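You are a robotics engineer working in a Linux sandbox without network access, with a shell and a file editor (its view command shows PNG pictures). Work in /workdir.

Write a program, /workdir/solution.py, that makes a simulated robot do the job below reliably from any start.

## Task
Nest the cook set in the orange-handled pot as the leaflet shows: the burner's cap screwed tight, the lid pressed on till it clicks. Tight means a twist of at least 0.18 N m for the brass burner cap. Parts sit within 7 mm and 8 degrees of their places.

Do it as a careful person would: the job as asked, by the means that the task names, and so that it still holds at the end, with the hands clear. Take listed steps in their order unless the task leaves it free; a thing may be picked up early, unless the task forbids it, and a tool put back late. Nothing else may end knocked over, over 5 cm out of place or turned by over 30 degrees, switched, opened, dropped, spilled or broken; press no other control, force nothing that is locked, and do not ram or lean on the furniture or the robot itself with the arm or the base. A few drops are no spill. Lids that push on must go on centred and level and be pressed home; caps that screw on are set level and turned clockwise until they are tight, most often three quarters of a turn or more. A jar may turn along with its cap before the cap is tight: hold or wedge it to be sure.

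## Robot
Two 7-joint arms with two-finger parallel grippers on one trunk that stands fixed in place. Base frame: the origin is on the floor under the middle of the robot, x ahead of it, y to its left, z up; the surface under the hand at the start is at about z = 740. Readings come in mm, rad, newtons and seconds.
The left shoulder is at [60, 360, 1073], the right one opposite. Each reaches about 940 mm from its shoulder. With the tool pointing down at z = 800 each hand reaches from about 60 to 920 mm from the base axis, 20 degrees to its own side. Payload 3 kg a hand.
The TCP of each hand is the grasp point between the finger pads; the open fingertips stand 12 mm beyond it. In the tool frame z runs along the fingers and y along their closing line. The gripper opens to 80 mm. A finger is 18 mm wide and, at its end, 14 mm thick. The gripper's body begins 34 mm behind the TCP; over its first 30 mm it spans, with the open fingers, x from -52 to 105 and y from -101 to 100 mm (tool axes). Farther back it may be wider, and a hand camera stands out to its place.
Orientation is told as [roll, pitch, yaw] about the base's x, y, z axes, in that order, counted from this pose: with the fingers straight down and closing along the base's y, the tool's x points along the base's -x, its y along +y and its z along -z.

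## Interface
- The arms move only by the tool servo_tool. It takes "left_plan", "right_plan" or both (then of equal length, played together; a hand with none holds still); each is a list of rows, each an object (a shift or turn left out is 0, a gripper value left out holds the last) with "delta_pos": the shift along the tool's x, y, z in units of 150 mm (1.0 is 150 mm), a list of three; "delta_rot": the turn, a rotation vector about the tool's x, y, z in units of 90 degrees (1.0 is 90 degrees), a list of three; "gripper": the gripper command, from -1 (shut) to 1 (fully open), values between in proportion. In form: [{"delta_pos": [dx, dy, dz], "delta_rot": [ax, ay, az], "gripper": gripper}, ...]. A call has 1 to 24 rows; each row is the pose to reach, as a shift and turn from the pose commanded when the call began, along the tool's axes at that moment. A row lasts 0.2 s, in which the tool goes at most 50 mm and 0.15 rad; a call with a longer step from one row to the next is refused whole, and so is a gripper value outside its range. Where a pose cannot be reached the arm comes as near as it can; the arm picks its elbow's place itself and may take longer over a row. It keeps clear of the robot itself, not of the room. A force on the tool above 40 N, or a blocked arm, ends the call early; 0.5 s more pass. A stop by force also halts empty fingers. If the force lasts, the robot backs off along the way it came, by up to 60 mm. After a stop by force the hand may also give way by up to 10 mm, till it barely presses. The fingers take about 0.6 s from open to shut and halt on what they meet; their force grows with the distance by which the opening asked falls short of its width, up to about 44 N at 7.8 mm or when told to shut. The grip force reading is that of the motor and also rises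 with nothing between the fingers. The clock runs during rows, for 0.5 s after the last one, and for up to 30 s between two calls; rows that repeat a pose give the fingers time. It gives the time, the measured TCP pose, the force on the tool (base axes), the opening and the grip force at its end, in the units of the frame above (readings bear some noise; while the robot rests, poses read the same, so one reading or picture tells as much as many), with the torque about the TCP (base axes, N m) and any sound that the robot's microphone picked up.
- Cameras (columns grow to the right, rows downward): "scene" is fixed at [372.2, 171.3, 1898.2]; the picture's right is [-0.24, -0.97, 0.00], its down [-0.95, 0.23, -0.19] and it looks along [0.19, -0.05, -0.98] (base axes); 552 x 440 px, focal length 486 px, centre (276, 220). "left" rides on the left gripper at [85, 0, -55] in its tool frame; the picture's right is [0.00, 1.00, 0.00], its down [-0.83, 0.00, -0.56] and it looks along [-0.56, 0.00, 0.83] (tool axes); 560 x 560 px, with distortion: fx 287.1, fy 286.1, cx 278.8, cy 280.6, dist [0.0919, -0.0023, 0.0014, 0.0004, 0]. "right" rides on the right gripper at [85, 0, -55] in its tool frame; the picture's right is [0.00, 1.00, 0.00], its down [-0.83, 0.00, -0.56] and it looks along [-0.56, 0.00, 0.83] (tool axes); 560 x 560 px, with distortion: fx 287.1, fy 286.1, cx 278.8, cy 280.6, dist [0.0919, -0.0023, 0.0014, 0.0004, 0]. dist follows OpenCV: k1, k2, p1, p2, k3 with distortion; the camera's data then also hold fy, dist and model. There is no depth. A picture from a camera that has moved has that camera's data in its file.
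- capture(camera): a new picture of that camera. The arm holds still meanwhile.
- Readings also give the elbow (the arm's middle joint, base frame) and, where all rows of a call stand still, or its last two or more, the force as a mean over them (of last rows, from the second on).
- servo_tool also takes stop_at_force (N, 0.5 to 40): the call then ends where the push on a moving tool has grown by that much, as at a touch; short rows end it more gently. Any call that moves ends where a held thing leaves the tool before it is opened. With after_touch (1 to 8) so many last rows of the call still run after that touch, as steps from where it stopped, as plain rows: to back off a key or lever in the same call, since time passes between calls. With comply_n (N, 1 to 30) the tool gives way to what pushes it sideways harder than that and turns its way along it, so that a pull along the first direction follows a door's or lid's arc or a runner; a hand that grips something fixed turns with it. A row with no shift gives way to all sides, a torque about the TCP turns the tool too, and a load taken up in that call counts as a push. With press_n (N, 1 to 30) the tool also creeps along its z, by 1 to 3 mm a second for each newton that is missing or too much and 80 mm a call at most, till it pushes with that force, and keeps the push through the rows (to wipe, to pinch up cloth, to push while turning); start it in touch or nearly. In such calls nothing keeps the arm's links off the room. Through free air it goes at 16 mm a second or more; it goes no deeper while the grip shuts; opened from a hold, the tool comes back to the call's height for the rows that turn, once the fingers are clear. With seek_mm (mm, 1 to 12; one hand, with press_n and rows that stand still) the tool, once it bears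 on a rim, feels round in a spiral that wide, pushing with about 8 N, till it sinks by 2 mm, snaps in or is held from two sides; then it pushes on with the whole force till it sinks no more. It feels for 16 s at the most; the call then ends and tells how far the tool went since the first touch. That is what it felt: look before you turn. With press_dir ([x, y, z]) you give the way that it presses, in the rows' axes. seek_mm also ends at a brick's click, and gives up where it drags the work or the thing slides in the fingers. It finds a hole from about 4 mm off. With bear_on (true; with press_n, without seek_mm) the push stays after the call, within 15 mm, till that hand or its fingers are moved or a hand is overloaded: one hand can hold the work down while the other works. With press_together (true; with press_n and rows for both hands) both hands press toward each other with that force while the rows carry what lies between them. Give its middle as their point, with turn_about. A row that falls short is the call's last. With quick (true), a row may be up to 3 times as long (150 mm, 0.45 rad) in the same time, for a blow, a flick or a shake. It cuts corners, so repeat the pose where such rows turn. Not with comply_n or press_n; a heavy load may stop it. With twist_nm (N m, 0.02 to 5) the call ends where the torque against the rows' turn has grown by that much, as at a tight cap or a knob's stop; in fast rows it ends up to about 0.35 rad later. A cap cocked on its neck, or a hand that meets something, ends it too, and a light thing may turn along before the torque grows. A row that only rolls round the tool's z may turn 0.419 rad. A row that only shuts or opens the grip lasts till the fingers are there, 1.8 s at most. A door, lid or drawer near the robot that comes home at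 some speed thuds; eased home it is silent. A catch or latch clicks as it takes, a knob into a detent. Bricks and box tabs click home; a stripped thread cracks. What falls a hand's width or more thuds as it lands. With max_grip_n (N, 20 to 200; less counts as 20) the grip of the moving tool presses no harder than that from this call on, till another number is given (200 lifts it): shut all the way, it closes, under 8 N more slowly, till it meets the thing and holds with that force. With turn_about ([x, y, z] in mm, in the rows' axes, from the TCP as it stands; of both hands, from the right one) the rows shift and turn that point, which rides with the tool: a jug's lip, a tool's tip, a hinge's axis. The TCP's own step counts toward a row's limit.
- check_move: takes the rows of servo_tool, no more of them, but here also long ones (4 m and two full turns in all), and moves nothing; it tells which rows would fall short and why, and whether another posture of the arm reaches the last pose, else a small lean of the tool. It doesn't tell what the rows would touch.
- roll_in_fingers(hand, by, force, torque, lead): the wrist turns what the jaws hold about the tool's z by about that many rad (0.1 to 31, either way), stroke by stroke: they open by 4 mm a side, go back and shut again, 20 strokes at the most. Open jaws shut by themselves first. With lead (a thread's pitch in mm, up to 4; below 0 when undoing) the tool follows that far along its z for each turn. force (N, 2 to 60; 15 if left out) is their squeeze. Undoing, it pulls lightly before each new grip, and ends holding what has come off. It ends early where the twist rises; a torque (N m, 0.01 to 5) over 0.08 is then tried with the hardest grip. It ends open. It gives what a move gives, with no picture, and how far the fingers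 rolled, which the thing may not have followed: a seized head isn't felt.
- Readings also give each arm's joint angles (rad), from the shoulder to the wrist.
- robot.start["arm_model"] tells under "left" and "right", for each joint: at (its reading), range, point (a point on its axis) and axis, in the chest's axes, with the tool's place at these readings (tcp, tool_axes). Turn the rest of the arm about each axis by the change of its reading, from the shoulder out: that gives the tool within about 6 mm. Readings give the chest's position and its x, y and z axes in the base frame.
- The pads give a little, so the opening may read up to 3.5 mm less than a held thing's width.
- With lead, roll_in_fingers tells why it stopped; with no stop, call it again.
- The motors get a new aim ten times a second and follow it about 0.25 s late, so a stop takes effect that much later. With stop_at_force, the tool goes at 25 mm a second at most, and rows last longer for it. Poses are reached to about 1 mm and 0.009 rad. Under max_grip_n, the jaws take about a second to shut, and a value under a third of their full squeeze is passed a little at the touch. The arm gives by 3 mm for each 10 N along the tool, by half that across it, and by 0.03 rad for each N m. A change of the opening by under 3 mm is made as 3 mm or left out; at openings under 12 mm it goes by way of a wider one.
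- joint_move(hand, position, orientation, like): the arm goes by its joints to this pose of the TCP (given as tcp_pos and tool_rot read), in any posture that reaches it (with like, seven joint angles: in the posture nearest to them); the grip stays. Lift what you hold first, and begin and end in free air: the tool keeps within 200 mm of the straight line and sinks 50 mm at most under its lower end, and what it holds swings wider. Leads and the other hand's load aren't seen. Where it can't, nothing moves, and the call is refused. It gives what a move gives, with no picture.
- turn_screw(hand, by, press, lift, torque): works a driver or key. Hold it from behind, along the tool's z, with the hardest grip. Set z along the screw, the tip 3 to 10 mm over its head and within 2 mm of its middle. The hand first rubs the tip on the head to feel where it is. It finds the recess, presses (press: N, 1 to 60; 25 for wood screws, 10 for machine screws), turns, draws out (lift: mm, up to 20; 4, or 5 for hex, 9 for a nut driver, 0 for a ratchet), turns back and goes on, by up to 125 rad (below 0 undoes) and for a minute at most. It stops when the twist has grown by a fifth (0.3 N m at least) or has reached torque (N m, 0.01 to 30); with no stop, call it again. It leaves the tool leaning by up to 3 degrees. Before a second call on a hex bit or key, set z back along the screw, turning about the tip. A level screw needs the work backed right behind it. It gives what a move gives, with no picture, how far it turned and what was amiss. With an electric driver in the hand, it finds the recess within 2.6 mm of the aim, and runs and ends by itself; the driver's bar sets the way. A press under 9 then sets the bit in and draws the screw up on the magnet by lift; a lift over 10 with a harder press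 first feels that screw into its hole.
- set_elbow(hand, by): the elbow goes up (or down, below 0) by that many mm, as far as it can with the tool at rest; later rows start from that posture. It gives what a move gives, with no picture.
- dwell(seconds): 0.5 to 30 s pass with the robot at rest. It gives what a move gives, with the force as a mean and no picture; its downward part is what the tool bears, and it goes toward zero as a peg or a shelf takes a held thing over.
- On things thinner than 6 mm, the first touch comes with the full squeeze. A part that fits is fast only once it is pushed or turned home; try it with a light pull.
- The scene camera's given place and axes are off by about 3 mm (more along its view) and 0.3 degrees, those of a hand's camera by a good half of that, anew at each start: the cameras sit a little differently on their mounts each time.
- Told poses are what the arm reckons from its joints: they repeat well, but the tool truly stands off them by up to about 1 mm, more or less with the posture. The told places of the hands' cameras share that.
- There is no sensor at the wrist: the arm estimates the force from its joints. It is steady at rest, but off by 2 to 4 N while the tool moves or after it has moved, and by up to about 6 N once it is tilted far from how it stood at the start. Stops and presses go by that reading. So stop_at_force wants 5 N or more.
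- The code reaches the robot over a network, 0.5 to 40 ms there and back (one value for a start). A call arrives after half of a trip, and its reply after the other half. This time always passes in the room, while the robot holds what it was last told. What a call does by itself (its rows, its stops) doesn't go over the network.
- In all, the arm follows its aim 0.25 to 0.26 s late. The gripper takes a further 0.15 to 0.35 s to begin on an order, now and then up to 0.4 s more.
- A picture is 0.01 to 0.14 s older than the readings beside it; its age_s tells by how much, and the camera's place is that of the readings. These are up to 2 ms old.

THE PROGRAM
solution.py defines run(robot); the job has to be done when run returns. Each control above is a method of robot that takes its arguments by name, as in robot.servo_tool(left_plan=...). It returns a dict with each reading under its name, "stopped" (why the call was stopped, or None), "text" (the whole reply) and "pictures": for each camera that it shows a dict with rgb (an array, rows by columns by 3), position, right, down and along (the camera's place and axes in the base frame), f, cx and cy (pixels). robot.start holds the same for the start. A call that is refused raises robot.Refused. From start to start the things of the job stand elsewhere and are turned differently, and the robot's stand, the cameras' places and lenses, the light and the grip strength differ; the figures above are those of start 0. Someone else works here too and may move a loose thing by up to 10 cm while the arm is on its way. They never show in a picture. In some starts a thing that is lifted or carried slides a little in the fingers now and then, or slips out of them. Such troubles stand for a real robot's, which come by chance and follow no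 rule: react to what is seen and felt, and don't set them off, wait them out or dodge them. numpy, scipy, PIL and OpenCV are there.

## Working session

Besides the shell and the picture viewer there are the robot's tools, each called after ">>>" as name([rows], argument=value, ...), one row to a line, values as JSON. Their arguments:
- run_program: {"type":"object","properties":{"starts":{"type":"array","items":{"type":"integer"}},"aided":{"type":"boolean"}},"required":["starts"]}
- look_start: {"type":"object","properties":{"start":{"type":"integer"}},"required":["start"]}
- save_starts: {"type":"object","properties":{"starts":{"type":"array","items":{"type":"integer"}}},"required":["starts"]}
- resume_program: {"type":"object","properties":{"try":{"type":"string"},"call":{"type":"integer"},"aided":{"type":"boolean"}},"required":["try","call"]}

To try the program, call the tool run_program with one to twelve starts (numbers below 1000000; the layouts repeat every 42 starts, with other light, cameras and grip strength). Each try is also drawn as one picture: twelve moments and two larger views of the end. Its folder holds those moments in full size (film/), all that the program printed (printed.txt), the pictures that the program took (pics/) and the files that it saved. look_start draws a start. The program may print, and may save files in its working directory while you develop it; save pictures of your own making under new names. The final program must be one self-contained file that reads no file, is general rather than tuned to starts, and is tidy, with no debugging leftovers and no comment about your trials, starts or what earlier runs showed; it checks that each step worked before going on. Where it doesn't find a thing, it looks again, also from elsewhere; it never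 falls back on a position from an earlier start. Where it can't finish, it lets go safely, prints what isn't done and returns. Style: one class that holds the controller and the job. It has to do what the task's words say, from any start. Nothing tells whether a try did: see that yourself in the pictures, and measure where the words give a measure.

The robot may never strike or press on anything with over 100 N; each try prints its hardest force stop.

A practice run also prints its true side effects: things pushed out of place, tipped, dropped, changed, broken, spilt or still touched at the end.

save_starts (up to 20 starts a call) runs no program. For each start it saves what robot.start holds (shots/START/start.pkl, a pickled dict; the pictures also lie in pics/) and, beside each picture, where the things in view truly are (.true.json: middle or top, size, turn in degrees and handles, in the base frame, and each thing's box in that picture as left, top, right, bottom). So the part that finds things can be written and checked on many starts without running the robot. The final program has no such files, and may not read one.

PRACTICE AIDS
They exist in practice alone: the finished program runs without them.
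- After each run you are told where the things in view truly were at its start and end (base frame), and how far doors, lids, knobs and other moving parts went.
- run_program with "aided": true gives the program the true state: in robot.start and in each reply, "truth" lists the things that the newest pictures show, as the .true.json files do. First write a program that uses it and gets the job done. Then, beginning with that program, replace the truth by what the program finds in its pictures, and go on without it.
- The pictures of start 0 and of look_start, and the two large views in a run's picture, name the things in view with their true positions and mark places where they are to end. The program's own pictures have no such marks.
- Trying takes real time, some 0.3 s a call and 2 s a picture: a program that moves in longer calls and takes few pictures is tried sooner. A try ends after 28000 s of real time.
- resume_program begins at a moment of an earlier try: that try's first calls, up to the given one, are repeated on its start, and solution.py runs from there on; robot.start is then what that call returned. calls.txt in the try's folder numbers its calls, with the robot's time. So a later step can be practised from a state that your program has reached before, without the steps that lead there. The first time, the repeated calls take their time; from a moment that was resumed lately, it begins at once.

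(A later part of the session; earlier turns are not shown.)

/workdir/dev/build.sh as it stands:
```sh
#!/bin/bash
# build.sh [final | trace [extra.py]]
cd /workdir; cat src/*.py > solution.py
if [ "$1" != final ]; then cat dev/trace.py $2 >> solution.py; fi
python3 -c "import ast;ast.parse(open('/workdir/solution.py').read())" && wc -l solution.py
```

```bash
cd /workdir && dev/build.sh final && sed -n 1,320p solution.py
```

```text
1397 solution.py
"""Nests a camping cook set in its pot, in the order of the leaflet.

Every part is round, so each is modelled as a few circles about an axis and is
located by fitting those circles to the edges in the hand cameras' pictures.
Lengths are in mm, angles in rad, all in the base frame unless said otherwise.
"""
from collections import namedtuple
from itertools import product

import cv2
import numpy as np
from scipy.spatial.transform import Rotation

UP = np.array([0.0, 0.0, 1.0])
DOWN = np.diag([-1.0, 1.0, -1.0])       # tool axes with the fingers straight down
SIDE = {"left": 1, "right": -1}
OTHER = {"left": "right", "right": "left"}
SHOULDER = {hand: np.array([60.0, 360.0 * side, 1073.0]) for hand, side in SIDE.items()}
PARK = {hand: np.array([430.0, 440.0 * side, 1090.0]) for hand, side in SIDE.items()}
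POSTURE = [-0.2, -0.45, 0.0, 2.45, 0.0, 1.1, -0.2]      # either arm's joints there, elbow up
TIP = 12.0                              # from the TCP to the fingertips
CAMERA = np.array([85.0, 0.0, -55.0])   # the hand's camera, in the tool's frame
WIDE = 80.0                             # the fingers' full opening
GIVE_ALONG, GIVE_OUTWARD = 0.42, 0.13   # mm per N that the arm yields as it presses down
PITCH, THREAD = 2.0, 15.2               # the cap's lead per turn, and its turn till it is down
TIGHT = 0.18                            # N m, the twist of a tight cap
SEEN, STILL_THERE = 0.45, 0.33          # the least scores to find a part and to confirm one
TABLE_Z, BOARD_Z = 740.0, 755.0
BOARD_HALF = np.array([150.0, 440.0])
# Points on the gripper's body, on its camera and on the wrist, in the tool's frame.
HAND = np.array([(side * x, y, z) for side in (1, -1) for x, z in ((20, -34), (32, -85)) for y in range(-102, 103, 17)]
                + list(product((-52, 73, 92, 112), (-17, 17), (-48, -88)))
                + list(product((-45, 45), (-45, 45), [-230])))

# Colours as log(red / green) and log(blue / green), counted from the table's wood.
SHADES = (("wood", 0.0, 0.0), ("wood", -0.12, 0.02), ("teal", -0.29, 0.22), ("grey", -0.17, 0.34),
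          ("grey", -0.13, 0.22), ("brass", 0.02, -0.26), ("green", -0.5, -0.3), ("orange", 0.28, -0.22),
          ("orange", 0.42, -0.55), ("red", 0.2, 0.2), ("red", 0.5, 0.1))

# Where a part is: the middle of its foot and the direction of its axis.
Pose = namedtuple("Pose", "foot axis")
# A way to take a part: the tool's pose, the gap between the fingers and how far they reach over the part.
Grip = namedtuple("Grip", "position axes width bite")
# A part in a hand: its pose in the tool's frame, and the gap between the fingers.
Load = namedtuple("Load", "hand name pose width")
# wall:     a vessel's wall thickness (it is pinched by the wall), 0 for other parts
# width:    the gap between the fingers that hold it
# bite:     how far below its top the fingertips reach
# seat:     the height of its foot over the pot's foot when it is put in its place
# outlines: circles (radius, height, side, weight) that show as edges on the side
#           NEAR to the camera, on the FAR side, ALL round, or only from UNDER the part
# patches:  circles (radius, height, colour) along which it shows that colour
Part = namedtuple("Part", "radius height wall width bite seat outlines patches")
NEAR, FAR, ALL, UNDER = 1, -1, 0, 2


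def vessel(radius, height, rim, seat, colour):
    """An open part whose rim is a round bead between two radii."""
    level = height - (rim[1] - rim[0]) / 2
    outlines = ((rim[1], level + 0.2, FAR, 1.0), (rim[0], level + 0.2, NEAR, 1.0),
                (rim[1], level - 0.2, NEAR, 0.7), (rim[0], level - 0.2, FAR, 0.5),
                (radius - 0.5, 0.7, NEAR, 0.3), (radius - 1.0, 1.0, UNDER, 0.7))
    return Part(radius, height, 3.5, 3.5, 10.0, seat, outlines, ((radius - 2, height - 8, colour),))


# In the order of the leaflet.
PARTS = {
    "pot": vessel(75.0, 80.0, (73.6, 75.2), 0.0, "grey"),
    "inner pot": vessel(68.0, 69.0, (66.55, 68.65), 4.0, "grey"),
    "green bowl": vessel(61.0, 61.0, (59.0, 61.7), 8.0, "green"),
    "orange bowl": vessel(54.0, 53.0, (52.0, 54.7), 12.0, "orange"),
    "burner": Part(29.5, 38.0, 0.0, 45.0, 10.0, 16.0,
                   ((22.8, 37.5, ALL, 0.7), (14.5, 38.0, ALL, 1.0), (29.4, 24.0, NEAR, 0.7),
                    (29.0, 1.0, NEAR, 0.3), (29.0, 0.7, UNDER, 1.0)), ((19.0, 38.0, "brass"),)),
    "cap": Part(27.0, 13.0, 0.0, 53.3, 9.0, 50.0,
                ((26.8, 12.3, FAR, 1.0), (26.7, 12.5, NEAR, 0.6), (26.6, 0.8, NEAR, 0.6),
                 (27.1, 0.3, UNDER, 1.0), (23.5, 0.3, UNDER, 1.5)),
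                ((20.0, 13.0, "brass"), (7.0, 13.0, "brass"))),
    "ring": Part(31.0, 12.0, 0.0, 60.7, 8.5, 48.0,
                 ((30.6, 11.5, FAR, 1.0), (11.9, 12.0, NEAR, 1.0), (11.5, 12.0, FAR, 0.5),
                  (30.5, 11.5, NEAR, 0.3), (30.9, 0.8, NEAR, 0.6), (30.8, 0.3, UNDER, 1.0),
                  (27.0, 0.3, UNDER, 0.4), (11.6, 10.8, UNDER, 1.0)),
                 ((22.0, 12.0, "grey"),)),
    "windshield": vessel(47.0, 48.0, (44.65, 47.05), 16.0, "red"),
    "lid": Part(76.5, 28.0, 0.0, 23.0, 14.0, 75.0,
                ((75.4, 9.4, FAR, 1.0), (75.2, 7.4, NEAR, 1.0), (11.7, 27.5, FAR, 0.7),
                 (11.5, 11.0, NEAR, 0.3), (75.4, 6.5, UNDER, 1.0)), ((55.0, 10.0, "grey"), (5.0, 28.0, "orange"))),
}


def unit(vector):
    return np.asarray(vector, float) / np.linalg.norm(vector, axis=-1, keepdims=True)


def turn(rotation_vector):
    return cv2.Rodrigues(np.array(rotation_vector, float))[0]


def wrap(angle):
    return (angle + np.pi) % (2 * np.pi) - np.pi


def lean_of(axis):
    """The rotation vector that tips the vertical onto this axis."""
    cross = np.cross(UP, axis)
    sine = np.linalg.norm(cross)
    return cross * (np.arctan2(sine, axis[2]) / sine) if sine > 1e-9 else np.zeros(3)


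def tilt_of(pose):
    return np.arccos(np.clip(pose.axis[2], -1, 1))


def extent(name, pose):
    """The heights of a part's lowest and highest point."""
    part = PARTS[name]
    rise = part.height / 2 * pose.axis[..., 2]
    half = np.abs(rise) + part.radius * np.linalg.norm(pose.axis[..., :2], axis=-1)
    return pose.foot[..., 2] + rise - half, pose.foot[..., 2] + rise + half


def upturned(name, pose):
    """The same place, taken up by the part the other way round."""
    return Pose(pose.foot + PARTS[name].height * pose.axis, -pose.axis)


def attitude(yaw, lean=(0.0, 0.0, 0.0)):
    """Tool axes: fingers down, turned by yaw about the vertical, then leaned."""
    return turn(lean) @ turn(UP * yaw) @ DOWN


def spokes(axis, count):
    """Unit vectors spread evenly round an axis (or round each of several axes)."""
    first = unit(np.cross(axis, [0.05, 1.0, 0.0]))[..., None, :]
    second = np.cross(np.asarray(axis)[..., None, :], first)
    angle = np.arange(count)[:, None] * (2 * np.pi / count)
    return np.cos(angle) * first + np.sin(angle) * second


def plane(centre, half, step, height):
    """A level grid of points; its rows run along y."""
    x, y = np.meshgrid(*(c + np.arange(-h, h + step / 2, step) for c, h in zip(centre, half)), indexing="ij")
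    return np.dstack([x, y, np.full_like(x, height)])


class CookSet:
    """The robot's controller and the job. A step that goes wrong raises RuntimeError."""

    def __init__(self, robot):
        self.robot = robot
        self.state = dict(robot.start)
        self.opening = {hand: WIDE for hand in SIDE}
        self.wood = {hand: self.wood_colour(robot.start["pictures"][hand]) for hand in SIDE}
        self.mount = {hand: np.zeros(6) for hand in SIDE}   # shift and turn of each camera
        self.board = None
        self.where = {}         # the last seen pose of each part that is not in a hand
        self.nested = ["pot"]
        self.under_way = None   # the part that has been taken up but is not yet nested
        self.tried = []         # where the hand was at the grips that came to nothing
        self.undone = ["tighten the cap", "press the lid home"]
        self.turned = self.sunk = 0.0       # the cap's progress along its thread
        self.heard = []         # the sounds picked up so far
        self.held = None

    # -------------------------------------------------------------------- motion

    def tool(self, hand):
        """The measured place and axes of a hand's tool."""
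        axes = Rotation.from_euler("xyz", self.state[hand + "_tool_rot"]).as_matrix() @ DOWN
        return np.array(self.state[hand + "_tcp_pos"], float), axes

    def play(self, hand, path, **options):
        """Runs poses as steps from the measured one; gives the reason of a stop, or None."""
        origin, frame = self.tool(hand)
        for first in range(0, len(path), 24):
            poses = path[first:first + 24]
            rows = [{"delta_pos": ((position - origin) @ frame / 150).tolist(),
                     "delta_rot": (Rotation.from_matrix(frame.T @ axes).as_rotvec() / (np.pi / 2)).tolist(),
                     "gripper": 2 * self.opening[hand] / WIDE - 1} for position, axes in poses]
            reply = self.robot.servo_tool(**{hand + "_plan": rows}, **options)
            self.state.update(reply)
            self.heard.append(str(reply.get("heard")))
            if reply["stopped"]:
                return reply["stopped"]
            origin, frame = poses[-1]
        return None

    @staticmethod
    def mid_yaw(hand, position):
        """The yaw at which the last joint is in the middle of its range."""
        away = position - SHOULDER[hand]
        return np.arctan2(away[..., 1], away[..., 0]) - SIDE[hand] * np.pi / 4

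    def yaw_and_lean(self, hand, position, axes):
        """Splits tool axes, counting the yaw so that it runs on within the last joint's range."""
        lean = lean_of(-axes[:, 2])
        level = turn(-lean) @ axes @ DOWN
        middle = self.mid_yaw(hand, position - 207 * axes[:, 2])
        return middle + wrap(np.arctan2(level[1, 0], level[0, 0]) - middle), lean

    def line(self, hand, position, axes, step, eased):
        """Poses along the straight way from where the tool is to this pose."""
        origin, frame = self.tool(hand)
        yaw, lean = self.yaw_and_lean(hand, origin, frame)
        last_yaw, last_lean = self.yaw_and_lean(hand, position, axes)
        swing = abs(last_yaw - yaw) + np.linalg.norm(last_lean - lean)
        count = int(max(np.linalg.norm(position - origin) / step, swing / 0.14) * (1.35 if eased else 1)) + 1
        shares = np.arange(1, count + 1) / count
        if eased:
            shares = 0.4 * shares + 0.3 * (1 - np.cos(np.pi * shares))
        return [(origin + share * (position - origin),
                 attitude(yaw + share * (last_yaw - yaw), lean + share * (last_lean - lean)))
                for share in shares] + [(position, axes)]

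    def move(self, hand, position, axes, step=35.0):
        """Goes straight to a pose through free air."""
        for _ in range(2):
            stopped = self.play(hand, self.line(hand, position, axes, step, True))
            self.check_hold()
            if stopped:
                break
            if np.linalg.norm(self.tool(hand)[0] - position) < 6:
                return
        raise RuntimeError(f"the {hand} hand fell short of its aim ({stopped})")

    def feel(self, hand, position, axes, step=2.0):
        """Goes slowly to a pose; tells whether it touched something on the way."""
        touched = self.play(hand, self.line(hand, position, axes, step, False), stop_at_force=7.0)
        self.check_hold()
        return touched is not None

    def fingers(self, hand, opening):
        self.opening[hand] = opening
        self.play(hand, [self.tool(hand)] * 2)

    def back_off(self, hand, distance):
        position, axes = self.tool(hand)
        self.move(hand, position - distance * axes[:, 2], axes, 15.0)

    def push(self, hand):
        """The force with which the tool pushes along the fingers."""
        return -self.tool(hand)[1][:, 2] @ self.state[hand + "_force"]

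    def bear_down(self, hand, force):
        """Adds to the push along the tool, offsetting the arm's sideways give as it does."""
        position, axes = self.tool(hand)
        outward = unit((position - SHOULDER[hand]) * [1, 1, 0])
        shift = force * (GIVE_ALONG * axes[:, 2] - GIVE_OUTWARD * outward)
        count = int(abs(force) / 4) + 1
        self.play(hand, [(position + shift * min(k / count, 1), axes) for k in range(1, count + 3)])

    def press(self, hand, force):
        """Bears down, or eases off, till the tool pushes with about this force."""
        for _ in range(2 if force else 1):
            missing = force - self.push(hand)
            if abs(missing) > 2.5:
                self.bear_down(hand, missing)

    def safe_height(self, *attitudes):
        """The height of the TCP at which the hand and its load, turned in any of these ways, pass over everything."""
        highest = max([BOARD_Z + PARTS["pot"].height + 15] + [extent(*item)[1] for item in self.where.items()])
        lowest = [-TIP - 4] + [(HAND @ axes[2]).min() for axes in attitudes]
        if self.held:
            _, name, grip, _ = self.held
            lowest += [extent(name, Pose(axes @ grip.foot, axes @ grip.axis))[0] for axes in attitudes]
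        return highest + 12 - min(lowest)

    def rise(self, hand, *attitudes):
        """Goes straight up to where the hand can move about and turn in these ways; gives that height."""
        position, axes = self.tool(hand)
        height = self.safe_height(axes, *attitudes)
        if position[2] < height - 2:
            self.move(hand, np.append(position[:2], height), axes, 20.0)
        return height

    def park(self, hand):
        if np.linalg.norm(self.tool(hand)[0] - PARK[hand]) > 10:
            self.rise(hand)
            self.untangle(hand)
            self.move(hand, PARK[hand], attitude(0.0))

    def untangle(self, hand, limit=0.9):
        """Brings the elbow of an arm that carries nothing back up, when it has wound itself toward a joint's end."""
        if abs(self.state[hand + "_joint angles"][2]) > limit and not (self.held and self.held.hand == hand):
            position, axes = self.tool(hand)
            self.play(hand, self.line(hand, np.append(position[:2], PARK[hand][2]), axes, 35.0, True))
            self.state.update(self.robot.joint_move(
                hand=hand, position=PARK[hand].tolist(), orientation=[0.0, 0.0, 0.0], like=POSTURE))

    def travel(self, hand, position, axes):
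        """Clears the other hand away and goes over everything to this pose, or to right above it."""
        self.park(OTHER[hand])
        self.untangle(hand)
        height = self.rise(hand, *(turned for _, turned in self.line(hand, position, axes, 100.0, False)))
        self.move(hand, np.append(position[:2], max(position[2], height)), axes)

    def holds(self, hand, width):
        """Whether the fingers stand as far apart as a part is wide."""
        return max(0.2 * width, width - 4.5) < self.state[hand + "_finger_gap"] < width + 4.5

    def load_pose(self):
        """Where the held part is."""
        position, axes = self.tool(self.held.hand)
        return Pose(position + axes @ self.held.pose.foot, axes @ self.held.pose.axis)

    def check_hold(self):
        """Notices a lost load, which is then taken to lie as high as it may have landed."""
        if self.held and not self.holds(self.held.hand, self.held.width):
            name = self.held.name
            self.where[name], self.held = Pose(np.append(self.load_pose().foot[:2], BOARD_Z + 100), UP), None
            raise RuntimeError(f"the {name} slipped out of the fingers")

    # ------------------------------------------------------------------ planning

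    def on_board(self, points):
        """Points in the board's axes, counted from its middle."""
        middle, axes = self.board
        return (points[..., :2] - middle) @ axes

    def board_margin(self, points):
```

```bash
cd /workdir && sed -n 320,700p solution.py
```

```text
    def board_margin(self, points):
        """How far inside the board's edges points are; below 0 outside."""
        return (BOARD_HALF - np.abs(self.on_board(points))).min(-1)

    def hazard(self, hand, position, axes, opening, inside=(), ignore=()):
        """How near a pose brings the arm to its limits and the hand to things; from 1 on, too near.

        inside names the parts that the fingers are meant to reach into or to hold.
        """
        wrist = position - 207 * axes[:, 2] - SHOULDER[hand]
        wrist -= 88 * unit(wrist - (wrist @ axes[:, 2]) * axes[:, 2])
        yaw, lean = self.yaw_and_lean(hand, position, axes)
        roll = abs(yaw - self.mid_yaw(hand, position - 207 * axes[:, 2]))
        fingers = [(x, side * (opening / 2 + y), z) for x in (-10, 10) for side in (1, -1)
                   for y, z in ((0, 12), (14, 12), (14, -3), (27, -29))]
        points = position + np.vstack([fingers, HAND]) @ axes.T
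        behind, beside = self.on_board(points).T
        leaflet = 0.8 * (BOARD_HALF[0] + 17 - behind) + 0.6 * (points[:, 2] - TABLE_Z)
        gaps = [np.maximum(leaflet, np.abs(beside) - 330).min(), points[len(fingers):, 2].min() - BOARD_Z]
        for name in self.where.keys() - set(ignore):
            pose = self.where[name]
            offsets = points[len(fingers) if name in inside else 0:] - pose.foot
            heights = offsets @ pose.axis
            radii = np.linalg.norm(offsets - heights[:, None] * pose.axis, axis=1)
            outside = radii - PARTS[name].radius
            sideways = (np.abs(outside) if PARTS[name].wall else outside) - 6 * (name == "pot")
            gaps.append(np.max([sideways, heights - PARTS[name].height, -heights], axis=0).min())
        clutter = (np.abs(beside) > BOARD_HALF[1] + 70) & (points[:, 2] < TABLE_Z + 130)
        excess = np.array([(np.linalg.norm(wrist) - 690) / 22, (roll - 2.2) / 0.4,
                           (np.linalg.norm(lean) - 0.7) / 0.5, (18 - min(gaps)) / 14])
        return (np.maximum(excess, 0) ** 2).sum() + 0.5 * clutter.mean() + 0.02 * roll

    @staticmethod
    def grip_on(name, pose, yaw, side, slant):
        """A grip on a part's upper end, slanted about the closing line.

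        A vessel is pinched by its wall on one side; with side 0 it is taken lying, between its foot and its rim.
        """
        part = PARTS[name]
        width, bite = part.width, part.bite
        if pose.axis[2] < -0.4:
            pose, width, bite = upturned(name, pose), 2 * part.radius - 0.7, 6.0
        if side:
            axes = attitude(yaw, lean_of(pose.axis))
            contact = pose.foot + pose.axis * (part.height - bite * (1 - np.cos(slant) / 2) + 9 * abs(np.sin(slant)))
            contact = contact + side * (part.radius - part.wall / 2) * axes[:, 1] * (part.wall > 0)
            axes = axes @ turn([0.0, slant, 0.0])
        else:
            width, bite = part.height, 18.0
            closing = pose.axis * np.copysign(1, attitude(yaw)[:, 1] @ pose.axis)
            across = unit(np.cross(UP, closing))
            axes = np.column_stack([across, closing, np.cross(across, closing)]) @ turn([0.0, slant, 0.0])
            contact = pose.foot + pose.axis * part.height / 2 - (part.radius - bite / 2) * axes[:, 2]
        return Grip(contact - (TIP - bite / 2) * axes[:, 2], axes, width, bite)

    @staticmethod
    def in_tool(pose, position, axes):
        return Pose((pose.foot - position) @ axes, pose.axis @ axes)

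    @staticmethod
    def carry_pose(name, held, target, yaw):
        """The tool's pose that brings a part, held so in the tool's frame, to the target.

        A part that sits very askew in the fingers is only tipped so far that it will fall onto its foot.
        """
        swing = lean_of(-held.axis if held.axis[2] < 0.4 else held.axis)
        axes = attitude(yaw, lean_of(target.axis)) @ turn(-swing / max(np.linalg.norm(swing) / 0.8, 1.0))
        lift = extent(name, target)[0] - extent(name, Pose(target.foot, axes @ held.axis))[0]
        return target.foot + lift * UP - axes @ held.foot, axes

    def peek_pose(self, name, target, axes):
        """From here the camera sees the target past the part that the hand holds."""
        height = self.safe_height(axes) + (55 if name == "lid" else 0)
        return np.append((target.foot - 38 * axes[:, 0])[:2], height), axes

    def plan_carry(self, hand, name, held, target, inside=(), ignore=()):
        """The least hazard of bringing a held part to the target, and the yaw that has it."""
        now = self.yaw_and_lean(hand, *self.tool(hand))[0]
        options = []
        for yaw in self.mid_yaw(hand, target.foot) + np.linspace(-2.4, 2.4, 17):
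            position, axes = self.carry_pose(name, held, target, yaw)
            poses = [(position, axes)] + ([self.peek_pose(name, target, axes)] if inside else [])
            hazard = max(self.hazard(hand, *pose, PARTS[name].width + 10, inside, ignore) for pose in poses)
            options.append((hazard + 0.02 * abs(yaw - now), yaw))
        return min(options)

    def neighbours(self, name):
        """The names and poses of the things so near a part that they may hide some of it."""
        return [(other, pose) for other, pose in self.where.items() if other not in [name] + self.nested[1:]
                and np.linalg.norm(pose.foot - self.where[name].foot) < PARTS[name].radius + PARTS[other].radius + 60]

    def clearance(self, name):
        """By how much the fingers open wider than the part as they come to take it."""
        return 7.0 if self.over_pot(name) and not PARTS[name].wall else 12.0 if self.over_pot(name) else 22.0

    def plan_onward(self, hand, name, held, slant, ignore):
        """What it costs to go on with a part held so, and whether it can go straight to its place."""
        seat = Pose(self.where["pot"].foot + PARTS[name].seat * UP, UP)
        if held.axis[2] > 0.4 or name == "pot" and not slant:
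            return 2 * abs(slant), True
        cost = self.plan_carry(hand, name, held, seat, PARTS, ignore)[0] if held.axis[2] < -0.999 else np.inf
        if cost < 1:
            return cost, True
        spot = Pose(np.array([580.0, 200.0 * SIDE[hand], BOARD_Z]), UP)
        return 1.0 + abs(slant) + self.plan_carry(hand, name, held, spot, (), PARTS)[0], False

    def plan_grip(self, name, ignore=()):
        """The best (hand, yaw, side, slant) to take a part with, whether it can go straight to its place, the cost."""
        part, pose, best = PARTS[name], self.where[name], (None, False, np.inf)
        steps = 5 if abs(pose.axis[2]) > 0.95 else 6 if part.wall else 10
        sides = (1,) if not part.wall else (1, -1, 0) if abs(pose.axis[2]) < 0.35 else (1, -1)
        neighbours = [other for other in self.neighbours(name) if other[0] not in ignore]
        for slant, hand, side in product(sorted(np.arange(-steps, steps + 1) * 0.15, key=abs), SIDE, sides):
            if slant and best[2] < 1.0 + abs(slant):
                break
            held = self.in_tool(pose, *self.grip_on(name, pose, 0.0, side, slant)[:2])
            onward, direct = self.plan_onward(hand, name, held, slant, ignore)
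            for yaw in self.mid_yaw(hand, pose.foot) + np.linspace(-2.5, 2.5, 34):
                position, axes, width, _ = self.grip_on(name, pose, yaw, side, slant)
                cost = onward + 0.0005 * np.linalg.norm(position - SHOULDER[hand])
                cost += 1.5 * any(np.linalg.norm(position + 30 * axes[:, 0] - tried) < 25 for tried in self.tried[-3:])
                eye = position + axes @ (CAMERA - 60 * UP)
                cost += 0.6 * any(self.hidden(eye, position, *other) for other in neighbours)
                if cost < best[2]:
                    cost += 2 * max(self.hazard(hand, position, axes, width + self.clearance(name), [name], ignore),
                                    self.hazard(hand, position - 110 * axes[:, 2], axes, WIDE, [name], ignore))
                if cost < best[2]:
                    best = (hand, yaw, side, slant), direct, cost
        return best

    def hindrance(self, pot, margin=0.0):
        """How much the pot, standing so or nearer by a margin, would keep the hand from one of the small parts."""
        kept, gone, worst = self.where, ["inner pot", "green bowl", "orange bowl"], 0.0
        for name in ("burner", "cap", "ring"):
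            toward = kept[name].foot - pot.foot
            if np.linalg.norm(toward) < 230:
                self.where = {**kept, "pot": Pose(pot.foot + margin * unit(toward), pot.axis)}
                worst = max(worst, self.plan_grip(name, gone)[2] - max(self.plan_grip(name, gone + ["pot"])[2], 1.6))
        self.where = kept
        return worst

    def plan_spot(self, origin):
        """A level, free spot near the origin for the held part, in easy reach, and the yaw for it."""
        hand, name, held, _ = self.held
        radius = PARTS[name].radius
        spots = plane((580, 0), (230, 420), 8.0, BOARD_Z).reshape(-1, 3)
        margin = self.board_margin(spots)
        spots[margin < 0, 2] = TABLE_Z
        usable = (margin > 30) | (margin < -radius - 15)
        for other, pose in self.where.items():
            room = 55 if other == "pot" and radius < 40 else 22
            usable &= np.linalg.norm((spots - pose.foot)[:, :2], axis=1) > radius + PARTS[other].radius + room
        pot = self.where["pot"].foot if name != "pot" else np.zeros(3)
        reach = [np.linalg.norm((spots - shoulder)[:, :2], axis=1) < 760 for shoulder in SHOULDER.values()
                 if np.linalg.norm((pot - shoulder)[:2]) < 790]
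        usable &= np.all(reach, axis=0) if name == "pot" else np.any(reach, axis=0)
        cost = np.linalg.norm((spots - origin)[:, :2], axis=1) + 60 * (margin < 0)
        while usable.any():
            spot = Pose(spots[usable][cost[usable].argmin()], UP)
            hazard, yaw = self.plan_carry(hand, name, held, spot)
            if hazard < 0.6 and not (name == "pot" and self.hindrance(spot, 8.0) > 0.55):
                return spot, yaw
            usable &= np.linalg.norm(spots - spot.foot, axis=1) > 22
        raise RuntimeError(f"there is no free spot for the {name}")

    def off_axis(self, name):
        """How far a part stands from the pot's axis, as a vector."""
        pot = self.where["pot"]
        return np.cross(pot.axis, np.cross(self.where[name].foot - pot.foot, pot.axis))

    def guide_of(self, name):
        """The part that this one has to go into or over."""
        innermost = [other for other in self.nested if PARTS[other].wall][-1]
        return {"cap": "burner", "ring": "cap", "lid": "pot"}.get(name, innermost)

    def place_of(self, name):
        """Where a part is to be put: centred on its guide, and toward the pot's axis as the play allows."""
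        pot, offset = self.where["pot"], self.off_axis(self.guide_of(name))
        play = 0.8 if PARTS[name].wall else 2.5 if name == "burner" else 0.0
        offset = offset * max(1 - play / (np.linalg.norm(offset) + 1e-6), 0.0)
        return Pose(pot.foot + offset + PARTS[name].seat * pot.axis, pot.axis)

    # ------------------------------------------------------------------ pictures

    @staticmethod
    def chroma(rgb):
        tone = np.log(cv2.GaussianBlur(rgb.astype(np.float32), (0, 0), 1.0) + 10.0)
        return tone[..., ::2] - tone[..., 1:2]

    def wood_colour(self, picture):
        """The table's colour as this camera shows it, for a white balance."""
        rgb = picture["rgb"][:400]
        chroma = self.chroma(rgb)
        warm = (np.abs(chroma - [0.23, -0.39]) < [0.22, 0.31]).all(2) & (rgb.max(2) < 250) & (rgb[..., 1] > 70)
        return np.median(chroma[warm], axis=0) if warm.sum() > 500 else np.array([0.15, -0.26])

    def prepare(self, picture, hand, position, axes, opening):
        """Turns a picture into a view: edges, colour masks and what the hand leaves free."""
        view = dict(hand=hand, tool=(position, axes), eye=np.array(picture["position"], float),
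                    axes=np.array([picture["right"], picture["down"], picture["along"]], float),
                    focal=np.array([picture["f"], picture.get("fy", picture["f"])]),
                    centre=np.array([picture["cx"], picture["cy"]]),
                    dist=np.array(picture.get("dist", np.zeros(5)), float),
                    tone=cv2.GaussianBlur(np.log(picture["rgb"].astype(np.float32) + 30.0), (0, 0), 0.9))
        view["edges"] = self.edge_directions(view["tone"], 0.035)
        view["soft"] = cv2.GaussianBlur(view["edges"], (0, 0), 1.8)
        red, blue = np.moveaxis(self.chroma(picture["rgb"]) - self.wood[hand], 2, 0)
        nearest = np.argmin([(red - r) ** 2 + (blue - b) ** 2 for _, r, b in SHADES], axis=0)
        for colour, _, _ in SHADES:
            view[colour] = np.array([shade[0] == colour for shade in SHADES], np.uint8)[nearest]
        view["glare"] = picture["rgb"][..., :2].min(2) > 210
        free = np.ones(nearest.shape, np.uint8)
        for side in (1, -1):
            corners = np.array([(x, side * (opening / 2 + y), z) for x in (-11, 11) for y, z in
                                ((-0.5, 13), (15, 13), (15, -6), (28, -28), (28, -36), (-0.5, -12), (9, -36))])
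            cv2.fillConvexPoly(free, cv2.convexHull(
                self.project(view, position + corners @ axes.T).astype(np.int32)), 0)
        body = np.array([(22.0, y, -33.0) for y in np.linspace(-70, 70, 9)])
        free[int(self.project(view, position + body @ axes.T)[:, 1].min()):] = 0
        view["free"] = cv2.erode(free, np.ones((7, 7), np.uint8), borderValue=0)
        return view

    @staticmethod
    def edge_directions(tone, faint):
        """Per pixel (cos, sin) of twice the edge normal's angle, fading out under a faint slope."""
        dx, dy = (cv2.Sobel(tone, cv2.CV_32F, *order, scale=0.125) for order in ((1, 0), (0, 1)))
        xx, yy, xy = (dx * dx).sum(2), (dy * dy).sum(2), (dx * dy).sum(2)
        return np.dstack([xx - yy, 2 * xy]) / (xx + yy + faint ** 2)[..., None]

    def eye(self, view, mount=None):
        """The camera's place and axes, corrected by what is known of its mount."""
        mount = self.mount[view["hand"]] if mount is None else mount
        return view["eye"] + view["tool"][1] @ mount[:3], turn(mount[3:]) @ view["axes"]

    def project(self, view, points, mount=None):
        """Pixel coordinates of points; those out of the lens's field land outside the picture."""
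        eye, axes = self.eye(view, mount)
        seen = (points - eye) @ axes.T
        depth = np.maximum(seen[..., 2], 1.0)
        x, y = np.clip(seen[..., 0] / depth, -2, 2), np.clip(seen[..., 1] / depth, -2, 2)
        k1, k2, p1, p2, k3 = view["dist"]
        r2 = np.minimum(x * x + y * y, 2.5)
        gain = 1 + r2 * (k1 + r2 * (k2 + r2 * k3))
        bent = np.stack([x * gain + 2 * p1 * x * y + p2 * (r2 + 2 * x * x),
                         y * gain + 2 * p2 * x * y + p1 * (r2 + 2 * y * y)], -1)
        return bent * view["focal"] + view["centre"]

    @staticmethod
    def lookup(image, pixels):
        """The image at the nearest pixels; the border stands in for what lies outside."""
        index = np.clip(np.rint(pixels), 0, np.array(image.shape[1::-1]) - 1).astype(int)
        return image[index[..., 1], index[..., 0]]

    @staticmethod
    def resample(image, pixels):
        return cv2.remap(image, pixels.astype(np.float32), None, cv2.INTER_LINEAR)

    @staticmethod
    def hidden(eye, points, name, pose):
        """Which points this part hides from the eye; a vessel shows what is seen through its mouth."""
        part = PARTS[name]
        low, high = (0.0, 10.0 if name == "lid" else part.height)
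        start, ray = points - pose.foot, eye - points
        height, climb = start @ pose.axis, np.maximum(ray @ pose.axis, 1e-6)
        start, ray = start - height[..., None] * pose.axis, ray - climb[..., None] * pose.axis
        enter, leave = np.maximum((low - height) / climb, 0), (high - height) / climb
        nearest = np.clip(-(start * ray).sum(-1) / ((ray * ray).sum(-1) + 1e-9), enter, leave)
        own, miss, mouth = (np.linalg.norm(start + at[..., None] * ray, axis=-1) for at in (0 * leave, nearest, leave))
        through = (part.wall > 0) & (height > 0) & (np.maximum(own, mouth) < part.radius - part.wall)
        return (leave > 0) & (enter < 1) & (miss < part.radius + 1.0) & ~through

    def circles(self, view, pose, radii, heights, count, blockers):
        """Circles about a pose's axis (one pose or many): points, pixels, sides, visibility."""
        spoke = spokes(pose.axis, count)[..., None, :, :]
        points = (pose.foot[..., None, None, :] + heights[:, None, None] * pose.axis[..., None, None, :]
                  + radii[:, None, None] * spoke)
        pixels, eye = self.project(view, points), self.eye(view)[0]
        visible = self.lookup(view["free"], pixels) > 0
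        for other, where in blockers:
            visible &= ~self.hidden(eye, points, other, where)
        return points, pixels, ((eye - points) * spoke).sum(-1), visible

    def outline(self, view, name, pose, count, blockers=()):
        """A part's outlines as points, pixels, unit normals and weights."""
        radii, heights, sides, weights = np.array(PARTS[name].outlines).T
        points, pixels, facing, visible = self.circles(view, pose, radii, heights, count, blockers)
        from_above = (((self.eye(view)[0] - pose.foot) * pose.axis).sum(-1)[..., None] > heights)[..., None]
        under, outermost = (sides == UNDER)[:, None], (radii > PARTS[name].radius - 2)[:, None]
        visible &= np.where(from_above, (facing * sides[:, None] >= 0) & ~under,
                            under | outermost & (facing >= 0) & (sides[:, None] == NEAR))
        along = np.roll(pixels, -1, -2) - np.roll(pixels, 1, -2)
        normals = along[..., ::-1] * [1, -1] / (np.linalg.norm(along, axis=-1, keepdims=True) + 1e-9)
        return points, pixels, normals, weights[:, None] * visible

    def edge_score(self, views, name, pose, blockers=(), field="edges", count=48, doubt=0.05):
        """From 0 to 1, how well the pictures' edges follow the outlines; doubt counts against a small sight of them."""
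        total, seen = 0.0, doubt * count
        for view in views:
            _, pixels, normals, weight = self.outline(view, name, pose, count, blockers)
            edge, x, y = self.lookup(view[field], pixels), normals[..., 0], normals[..., 1]
            total = total + (weight * (edge[..., 0] * (x * x - y * y) + edge[..., 1] * 2 * x * y)).sum((-1, -2))
            seen = seen + weight.sum((-1, -2))
        return total / seen

    def colour_share(self, views, patches, pose, count=48):
        """From 0 to 1 for each patch, how far it shows its colour where there is no glare."""
        radii, heights, colours = zip(*patches)
        matching, seen = 0.5, 1.0
        for view in views:
            _, pixels, _, visible = self.circles(view, pose, np.array(radii), np.array(heights), count, ())
            visible &= ~self.lookup(view["glare"], pixels)
            shown = np.stack([self.lookup(view[colour], pixels[..., k, :, :]) for k, colour in enumerate(colours)], -2)
            matching, seen = matching + (shown * visible).sum(-1), seen + visible.sum(-1)
        return matching / seen

    def score(self, views, name, pose, blockers=()):
        """From 0 to 1, how well the views show the part at this pose, give or take a little height."""
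        near = Pose(pose.foot + np.outer([-2.4, -1.2, 0.0, 1.2, 2.4], UP), pose.axis)
        return self.edge_score(views, name, near, blockers).max()

    def find_edges(self, view, pixels, normals, reach):
        """Along each normal the offset of the likeliest edge within reach, and its strength."""
        offsets = np.arange(-np.ceil(2 * reach) - 2, np.ceil(2 * reach) + 3) * 0.5
        tone = self.resample(view["tone"], pixels[:, None] + offsets[:, None] * normals[:, None])
        slope = np.linalg.norm(tone[:, 2:] - tone[:, :-2], axis=-1)
        before, here, after, offsets = slope[:, :-2], slope[:, 1:-1], slope[:, 2:], offsets[2:-2]
        strength = here ** 2 / (here ** 2 + 0.04 ** 2) * ((here >= before) & (here > after))
        best = np.argmax(strength * here ** 0.3 * np.exp(-1.5 * (offsets / reach) ** 2), axis=1)
        pick = np.arange(len(best)), best
        bend = np.minimum(before[pick] - 2 * here[pick] + after[pick], -1e-9)
        return offsets[best] + 0.25 * np.clip((before[pick] - after[pick]) / bend, -1, 1), strength[pick]

    def fit(self, views, name, pose, blockers=(), settled=False, calibrate=None, reaches=(4, 3, 2, 1.5, 1.5)):
        """Moves a pose till the outlines lie on the pictures' edges; gives it and how closely they do.

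        A settled part keeps its lean and ends at the height it began with. calibrate
        names a hand whose camera mount is to be found along with the pose.
        """
        across = spokes(pose.axis, 4)[:2]
        middle = pose.foot + pose.axis * PARTS[name].outlines[0][1]
        spread = np.array([10.0, 10.0] + ([0.01 if calibrate else 0.6, 1e-4, 1e-4] if settled else [5.0, 0.1, 0.1])
                          + ([1.5] * 3 + [0.002] * 3 if calibrate else []))
        tiny = np.array([0.1] * 3 + [1e-3] * 2 + [0.1] * 3 + [1e-3] * 3)
        change = np.zeros(len(spread))

        def posed(values):
            spin = turn(values[3:5] @ across)
            return Pose(middle + values[:3] + spin @ (pose.foot - middle), spin @ pose.axis)

        for reach in reaches:
            now, rows, misses, weights, seen = posed(change), [], [], [], 10.0
            for view in views:
                points, pixels, normals, weight = self.outline(view, name, now, 96, blockers)
                use = weight > 0
                if not use.any():
                    continue
                points, pixels, normals = points[use], pixels[use], normals[use]
                miss, strength = self.find_edges(view, pixels, normals, reach)
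                arm = points - middle - change[:3]
                moved = [self.project(view, points + step) for step in np.eye(3) * tiny[0]]
                moved += [self.project(view, points + np.cross(way * tiny[3], arm)) for way in across]
                if calibrate:
                    moved += [self.project(view, points, self.mount[calibrate] + step) for step in np.diag(tiny[5:])]
                rows.append(((np.array(moved) - pixels) * normals).sum(-1).T / tiny[:len(change)])
                misses.append(miss)
                weights.append(weight[use] * strength)
                seen += weight.sum()
            if not rows:
                return pose, 0.0
            rows, misses, weights = np.vstack(rows), np.concatenate(misses), np.concatenate(weights)
            step = np.zeros(len(change))
            for scale in (reach, 0.6 * reach, 0.4 * reach):
                trust = 0.5 * weights / (1 + ((misses - rows @ step) / scale) ** 2) ** 2
                step = np.linalg.solve(rows.T @ (rows * trust[:, None]) + np.diag(spread ** -2),
                                       rows.T @ (trust * misses) - change / spread ** 2)
            change += step
            if calibrate:
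                self.mount[calibrate] = self.mount[calibrate] + step[5:]
        fitted = posed(change)
        closeness = weights @ np.exp(-((misses - rows @ step) / 0.7) ** 2) / seen
        return Pose(fitted.foot - change[2] * UP, pose.axis) if settled else fitted, closeness
```

```bash
cd /workdir && sed -n 700,1003p solution.py
```

```text
        return Pose(fitted.foot - change[2] * UP, pose.axis) if settled else fitted, closeness

    def refine(self, views, name, guesses, blockers=(), settled=False, span=8.0):
        """The best fit near any of the guessed poses, and its score.

        Rims show as edges side by side, so the fit is begun at several likely places.
        """
        shifts = plane((0, 0), (span, span), span / 5, 0.0).reshape(-1, 3)
        feet = (np.array([guess.foot for guess in guesses])[:, None] + shifts).reshape(-1, 3)
        axes = np.repeat([guess.axis for guess in guesses], len(shifts), axis=0)
        scores, fits = self.edge_score(views, name, Pose(feet, axes), blockers, "soft" if span > 8 else "edges", 32), []
        for _ in range(7):
            best = scores.argmax()
            fits.append(self.fit(views, name, Pose(feet[best], axes[best]), blockers, settled))
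            scores[np.linalg.norm(feet - feet[best], axis=1) < 0.35 * span] = -1
        pose = max(fits, key=lambda found: found[1])[0]
        return pose, self.score(views, name, pose, blockers)

    def candidates(self, views, name, grid):
        """Points of a level grid, 2 mm apart, round which the part's main circle and colour show."""
        part = PARTS[name]
        radius = part.outlines[0][0]
        y, x, _ = np.moveaxis(plane((0, 0), [2 * int(radius / 2 + 4)] * 2, 2.0, 0.0), 2, 0)
        distance, angle = np.hypot(x, y), 2 * np.arctan2(y, x)
        band = np.exp(-0.5 * ((distance - radius) / (1.5 + radius / 40)) ** 2)
        disc = (distance < radius) * 1.0

        def spread(image, kernel):
            return cv2.filter2D(image.astype(np.float32), -1, kernel, borderType=cv2.BORDER_CONSTANT)

        edges, colour, seen = 0.0, 0.0, 0.0
        for view in views:
            pixels = self.project(view, grid)
            free = self.lookup(view["free"], pixels).astype(np.float32)
            edges = edges + free[..., None] * self.edge_directions(self.resample(view["tone"], pixels), 0.06)
            colour = colour + free * self.lookup(view[part.patches[0][2]], pixels)
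            seen = seen + free
        roundness = spread(edges[..., 0], band * np.cos(angle)) + spread(edges[..., 1], band * np.sin(angle))
        roundness /= spread(seen, band) + 0.3 * band.sum()
        merit = roundness * np.minimum(0.03 + spread(colour, disc) / (spread(seen, disc) + 1.0), 0.4)
        peaks = np.argwhere(merit == cv2.dilate(merit, np.ones((15, 15))))
        peaks = peaks[np.argsort(-merit[tuple(peaks.T)])[:4]]
        return grid[tuple(peaks.T)]

    def search(self, views, name, centre, half):
        """The likeliest pose of a part on the board, on the table or tipped over the board's edge."""
        part = PARTS[name]
        height, found = part.outlines[0][1], [(None, 0.0)]
        tip = np.arctan2(BOARD_Z - TABLE_Z, 1.3 * part.radius)
        tipped = [(TABLE_Z + part.radius * np.sin(tip), turn(tip * way) @ UP) for way in spokes(UP, 8)]
        for point in self.candidates(views, name, plane(centre, half, 2.0, BOARD_Z + height)):
            if name != "pot" and "pot" in self.where and np.linalg.norm((point - self.where["pot"].foot)[:2]) < 60:
                continue
            near = [view for view in views if self.lookup(view["free"], self.project(view, point))] or views
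            stances = [(BOARD_Z, UP)] + ([(TABLE_Z, UP)] + tipped if self.board_margin(point) < 35 else [])
            guesses = [Pose(np.append((point - height * axis)[:2], z), axis) for z, axis in stances]
            pose, score = self.refine(near, name, guesses, span=12.0)
            found.append((pose, score * min(1.0, 0.2 + 2 * self.colour_share(near, part.patches, pose).min())))
        return max(found, key=lambda candidate: candidate[1])

    def without_others(self, view, name):
        """A view in which the known parts, other than this one, count for little."""
        colour = PARTS[name].patches[0][2]
        traced, covered = np.zeros((2, *view["free"].shape), np.uint8)
        for other in self.where.keys() - {name}:
            _, pixels, _, weight = self.outline(view, other, self.where[other], 720)
            if weight.any():
                traced[tuple(np.rint(pixels[weight > 0]).astype(int).T[::-1])] = 1
                if PARTS[other].patches[0][2] == colour:
                    cv2.fillConvexPoly(covered, cv2.convexHull(pixels.reshape(-1, 2).astype(np.int32)), 1)
        return {**view, colour: cv2.GaussianBlur(view[colour] * (1 - 0.3 * covered), (0, 0), 3.0),
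                "edges": view["edges"] * (1 - cv2.dilate(traced, np.ones((4, 4), np.uint8)))[..., None]}

    def agreement(self, views, name, pose, field=None, count=16):
        """How well all the views at once show the part's colour, and the edges of this field, at a pose."""
        part = PARTS[name]
        (radius, height), colour = part.outlines[0][:2], part.patches[0][2]
        hull = [(0.85 * part.radius, 0.1 * height, colour), (0.8 * radius, 0.9 * height, colour)]
        merit = np.prod([np.clip(self.colour_share([view], hull, pose, 6).mean(-1), 0.05, 0.7) / 0.7
                         for view in views], axis=0) ** (1.5 / len(views))
        if field:
            merit *= np.mean([np.sqrt(np.maximum(self.edge_score([view], name, pose, (), field, count, 0.3), 0))
                              for view in views], axis=0) ** 2
        middle = pose.foot + height / 2 * pose.axis
        sunk = np.where(self.board_margin(middle) > part.radius, BOARD_Z, TABLE_Z) - extent(name, pose)[0]
        merit = merit * np.exp(-np.maximum(sunk - 4, 0) / 8) * (self.on_board(middle)[..., 0] < BOARD_HALF[0] + 30)
        return merit * ((pose.axis[..., 2] > -0.4) | (2 * part.radius < WIDE))

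    def search_heap(self, views, name, centre, half):
        """The likeliest pose of a part that may lie anyhow, also in or on other things.

        Poses are drawn at random, and the most promising ones climb to where colour and edges fit best.
        """
        part, dice = PARTS[name], np.random.default_rng(0)
        plain = [self.without_others(view, name) for view in views]
        depth, count = part.outlines[0][1] / 2, int(min(np.prod(half) * 100 / part.radius, 150000))
        axes = unit(dice.normal(size=(count, 3)) + UP)
        middles = np.column_stack([centre[:2] + dice.uniform(-1, 1, (count, 2)) * half,
                                   BOARD_Z - 8 + np.maximum(dice.uniform(-70, 90, count), 0)])
        middles[:, 2] += depth * np.abs(axes[:, 2]) + part.radius * np.hypot(*axes[:, :2].T)
        merit = self.agreement(plain, name, Pose(middles - depth * axes, axes))
        for keep, step in ((1500, 12), (700, 9), (400, 7), (250, 5), (150, 4), (100, 3), (60, 2), (40, 1.5)):
            for view in plain:
                view["soft"] = cv2.GaussianBlur(view["edges"], (0, 0), 0.7 * step)
            best = np.argsort(-merit)[:keep]
            middles, axes = middles[best], axes[best]
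            for _ in range(2):
                jitter = dice.normal(size=(2, 6000 // keep, len(axes), 3)) * 0.6 * step
                jitter[:, 0] = 0
                middles, axes = middles + jitter[0], unit(axes + jitter[1] * 1.5 / part.radius)
                merit = self.agreement(plain, name, Pose(middles - depth * axes, axes), "soft")
                best = merit.argmax(0), np.arange(merit.shape[1])
                middles, axes, merit = middles[best], axes[best], merit[best]
        found = []
        for _ in range(5):
            best = merit.argmax()
            for axis in (axes[best], -axes[best]):
                pose = self.fit(views, name, Pose(middles[best] - depth * axis, axis), reaches=(6, 4, 3, 2, 1.5))[0]
                favour = 1.25 if name == "cap" and axis[2] < 0 else 1.0     # its underside has all the edges of its top
                found.append((pose, favour * self.agreement(plain, name, pose, "edges", 48)))
            merit[np.linalg.norm(middles - middles[best], axis=1) + 30 * (1 - (axes @ axes[best]) ** 2) < 4] = -1
        return max(found, key=lambda candidate: candidate[1])

    def find_board(self, views):
        """The board's middle and its axes (away from the robot, to the left), or None."""
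        step = 3.0
        grid = plane((700, 0), (420, 750), step, BOARD_Z)
        votes = 0.0
        for view in views:
            pixels = self.project(view, grid)
            votes = votes + self.lookup((view["teal"] - 1.0 * view["wood"]) * view["free"], pixels)
        votes, best = np.sign(votes).astype(np.float32), (0.4, None)
        for yaw in np.radians(np.arange(-15, 15.1, 0.5)):
            axes = turn(UP * yaw)[:2, :2]
            inside = (np.abs(plane((0, 0), (270, 480), step, 0.0)[..., :2] @ axes) < BOARD_HALF).all(2)
            match = cv2.filter2D(votes, -1, inside / inside.sum(), borderType=cv2.BORDER_CONSTANT)
            if match.max() > best[0]:
                best = match.max(), (grid.reshape(-1, 3)[match.argmax(), :2], axes)
        return best[1]

    # ------------------------------------------------------------ finding things

    def look(self, hand):
        picture = self.robot.capture(camera=hand)["pictures"][hand]
        return self.prepare(picture, hand, *self.tool(hand), self.state[hand + "_finger_gap"])

    def glimpse(self, hand, name):
        """A new view of a part, in a list that stays empty when other things hide most of it."""
        view = self.look(hand)
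        shown, whole = (self.outline(view, name, self.where[name], 48, blockers)[3].sum()
                        for blockers in (self.neighbours(name), ()))
        return [view] if shown > 0.3 * whole else []

    def settle(self, views, name, pose, blockers=()):
        """Fits a part anew where it must rest on the board, on the table, or tipped from one onto the other."""
        stand = pose if pose.axis[2] > 0 else upturned(name, pose)
        margin = self.board_margin(stand.foot)
        at_edge = -PARTS[name].radius - 5 < margin < 8
        if tilt_of(stand) < (0.07 if at_edge else 0.2):
            rest = Pose(np.append(upturned(name, stand).foot[:2], BOARD_Z if margin > -8 else TABLE_Z), UP)
        else:
            rest = Pose(stand.foot + (TABLE_Z - 0.5 - extent(name, stand)[0]) * UP, stand.axis)
        if abs(rest.foot[2] - stand.foot[2]) > 7.5 or tilt_of(rest) > 0.45 * at_edge:
            return pose
        return self.refine(views, name, [rest if stand is pose else upturned(name, rest)], blockers, settled=True)[0]

    def note(self, name, pose):
        """Keeps a part's pose; what is in the pot goes along with it."""
        if name == "pot" and "pot" in self.where:
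            before = self.where["pot"]
            spin = turn(lean_of(pose.axis)) @ turn(-lean_of(before.axis))
            for other in self.nested[1:]:
                self.where[other] = Pose(pose.foot + spin @ (self.where[other].foot - before.foot), pose.axis)
        self.where[name] = pose

    def over_pot(self, name):
        """Whether a part is in the pot or lies on its rim."""
        pose, pot = self.where[name], self.where["pot"]
        near = np.linalg.norm((pose.foot - pot.foot)[:2]) < PARTS["pot"].radius + PARTS[name].radius - 25
        return near and extent(name, pose)[0] > pot.foot[2] + 2

    def find_fallen(self, name, centre):
        """Looks round a point from close by for a part that may lie anyhow; tells whether it is found."""
        hand = min(SIDE, key=lambda hand: np.linalg.norm(centre - SHOULDER[hand]))
        outward = (centre - SHOULDER[hand]) * [1, 1, 0]
        above = np.append((centre - unit(outward) * max(np.linalg.norm(outward) - 700, 0))[:2], BOARD_Z + 235)
        views = []
        for yaw in self.mid_yaw(hand, above) + np.array([-2.2, -0.75, 0.75, 2.2]):
            self.travel(hand, above, attitude(yaw))
            views.append(self.look(hand))
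        pot, score = self.refine(views, "pot", [self.where["pot"]], span=16.0)
        if name != "pot" and score > SEEN:
            self.note("pot", self.settle(views, "pot", pot))
        pose, agreement = self.search_heap(views, name, centre, (170, 170))
        found = agreement > 0.25 and self.score(views, name, pose) > SEEN + 0.1
        if found:
            self.note(name, self.settle(views, name, pose))
        return found

    def survey(self):
        """Finds the board, the pot and every loose part, from new places while any is missing."""
        missing = [name for name in PARTS if name not in self.nested[1:]]
        if self.under_way in missing and self.find_fallen(self.under_way, self.where[self.under_way].foot):
            if self.over_pot(self.under_way):
                return
            missing.remove(self.under_way)
        for height, far, wide, yaw in ((1090, 670, 400, 0.0), (1010, 730, 480, 0.4), (1150, 600, 300, -0.4)):
            views = []
            for hand, side in SIDE.items():
                for x, y in ((far - 170, wide), (far, wide), (far, 110), (far - 170, 110)):
                    self.travel(hand, np.array([x, y * side, height]), attitude(yaw * side, (0.0, 0.2, 0.0)))
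                    views.append(self.look(hand))
            self.board = self.board or self.find_board(views)
            for name in list(missing) if self.board else []:
                pose, score = self.search(views, name, (660, 0), (360, 660))
                if score > SEEN:
                    self.note(name, self.settle(views, name, pose))
                    missing.remove(name)
            for name in [name for name in missing if name in self.where]:
                guess = self.search_heap(views, name, np.array([660, 0]), (330, 600))[0]
                if any(self.find_fallen(name, pose.foot) for pose in (guess, self.where[name])):
                    missing.remove(name)
            if not missing:
                return
        raise RuntimeError("nowhere to be seen: " + ", ".join(missing))

    def locate(self, views, name):
        """Finds a loose part or the pot anew near its last pose; gives how far it was off."""
        before, blockers = self.where[name], self.neighbours(name)
        pose, score = self.refine(views, name, [before], blockers, span=10.0)
        if score < SEEN + 0.15 and tilt_of(before) < 0.3 and not self.over_pot(name):
            pose, score = max((pose, score), self.search(views, name, before.foot[:2], (170, 170)),
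                              key=lambda found: found[1])
        if score < SEEN:
            raise RuntimeError(f"the {name} is not where it was")
        self.note(name, self.settle(views, name, pose, blockers))
        return np.linalg.norm(self.where[name].foot - before.foot)

    def look_at_pot(self, hand, yaw=None):
        """Takes a view from above the pot."""
        axes = attitude(self.yaw_and_lean(hand, *self.tool(hand))[0] if yaw is None else yaw)
        self.opening[hand] = WIDE
        self.travel(hand, self.where["pot"].foot + 170 * UP - 15 * axes[:, 0], axes)
        return self.look(hand)

    def look_into_pot(self, hand, yaw=None):
        """Takes a view from above the pot and finds the pot in it."""
        for _ in range(3):
            view = self.look_at_pot(hand, yaw)
            if self.locate([view], "pot") < 20:
                return view
        raise RuntimeError("the pot does not stay put")

    def calibrate(self, hand):
        """Finds how the hand's camera truly sits on its mount, by seeing the pot from all sides."""
        middle = self.mid_yaw(hand, self.where["pot"].foot)
        views = [self.look_into_pot(hand, middle + 1.7 * SIDE[hand])]
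        for yaw, height in ((0.2, 260), (0.0, 150), (-1.6, 170)):
            self.travel(hand, self.where["pot"].foot + height * UP, attitude(middle + yaw * SIDE[hand]))
            views.append(self.look(hand))
        pot = self.refine(views, "pot", [self.where["pot"]], settled=True)[0]
        pot = self.fit(views, "pot", pot, settled=True, calibrate=hand, reaches=(9, 7, 5, 4, 3, 2, 1.5, 1.5))[0]
        if min(self.score([view], "pot", pot) for view in views) < SEEN:
            self.mount[hand] = np.zeros(6)
            raise RuntimeError("the views of the pot do not agree")
        self.note("pot", pot)

    def see_load(self, view):
        """Finds how the held part sits in the fingers; gives its pose, or None if that is not clear."""
        (position, axes), name, held = view["tool"], self.held.name, self.held.pose
        pose, score = self.refine([view], name, [self.load_pose()], span=5.0)
        if score < SEEN + 0.2:
            swings = [axes @ turn((0, angle, 0)) for angle in np.linspace(-0.96, 0.96, 17)]
            slid = [Pose(position + swing @ held.foot - sink * UP, swing @ held.axis)
                    for swing, sink in product(swings, (-6, -3, 0, 4, 8))]
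            pose, score = max((pose, score + 0.03), self.refine([view], name, slid, span=9.0),
                              key=lambda found: found[1])
        if score < SEEN:
            return None
        self.held = self.held._replace(pose=self.in_tool(pose, position, axes))
        return pose

    def confirm(self, view, names, blockers=()):
        """Finds the pot, or parts nested in it, close to where they were."""
        for name in names:
            pose, score = self.refine([view], name, [self.where[name]], blockers, settled=True, span=6.0)
            if score < STILL_THERE:
                raise RuntimeError(f"the {name} is not where it was")
            self.note(name, pose)

    def seated(self, hand, name):
        """Looks whether a part lies level in its place."""
        view = self.look_at_pot(hand) if name == "lid" else self.look_into_pot(hand)
        pose, score = self.refine([view], name, [self.place_of(name)], settled=True, span=10.0)
        free = self.fit([view], name, pose)[0]
        rise = (free.foot - pose.foot + PARTS[name].height * (free.axis - pose.axis)) @ pose.axis
        if score < SEEN or abs(rise) > 5 or free.axis @ pose.axis < np.cos(0.12):
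            return False
        self.where[name] = pose
        return True

    # ------------------------------------------------------------------ handling

    def grasp(self, hand, grip, clearance):
```

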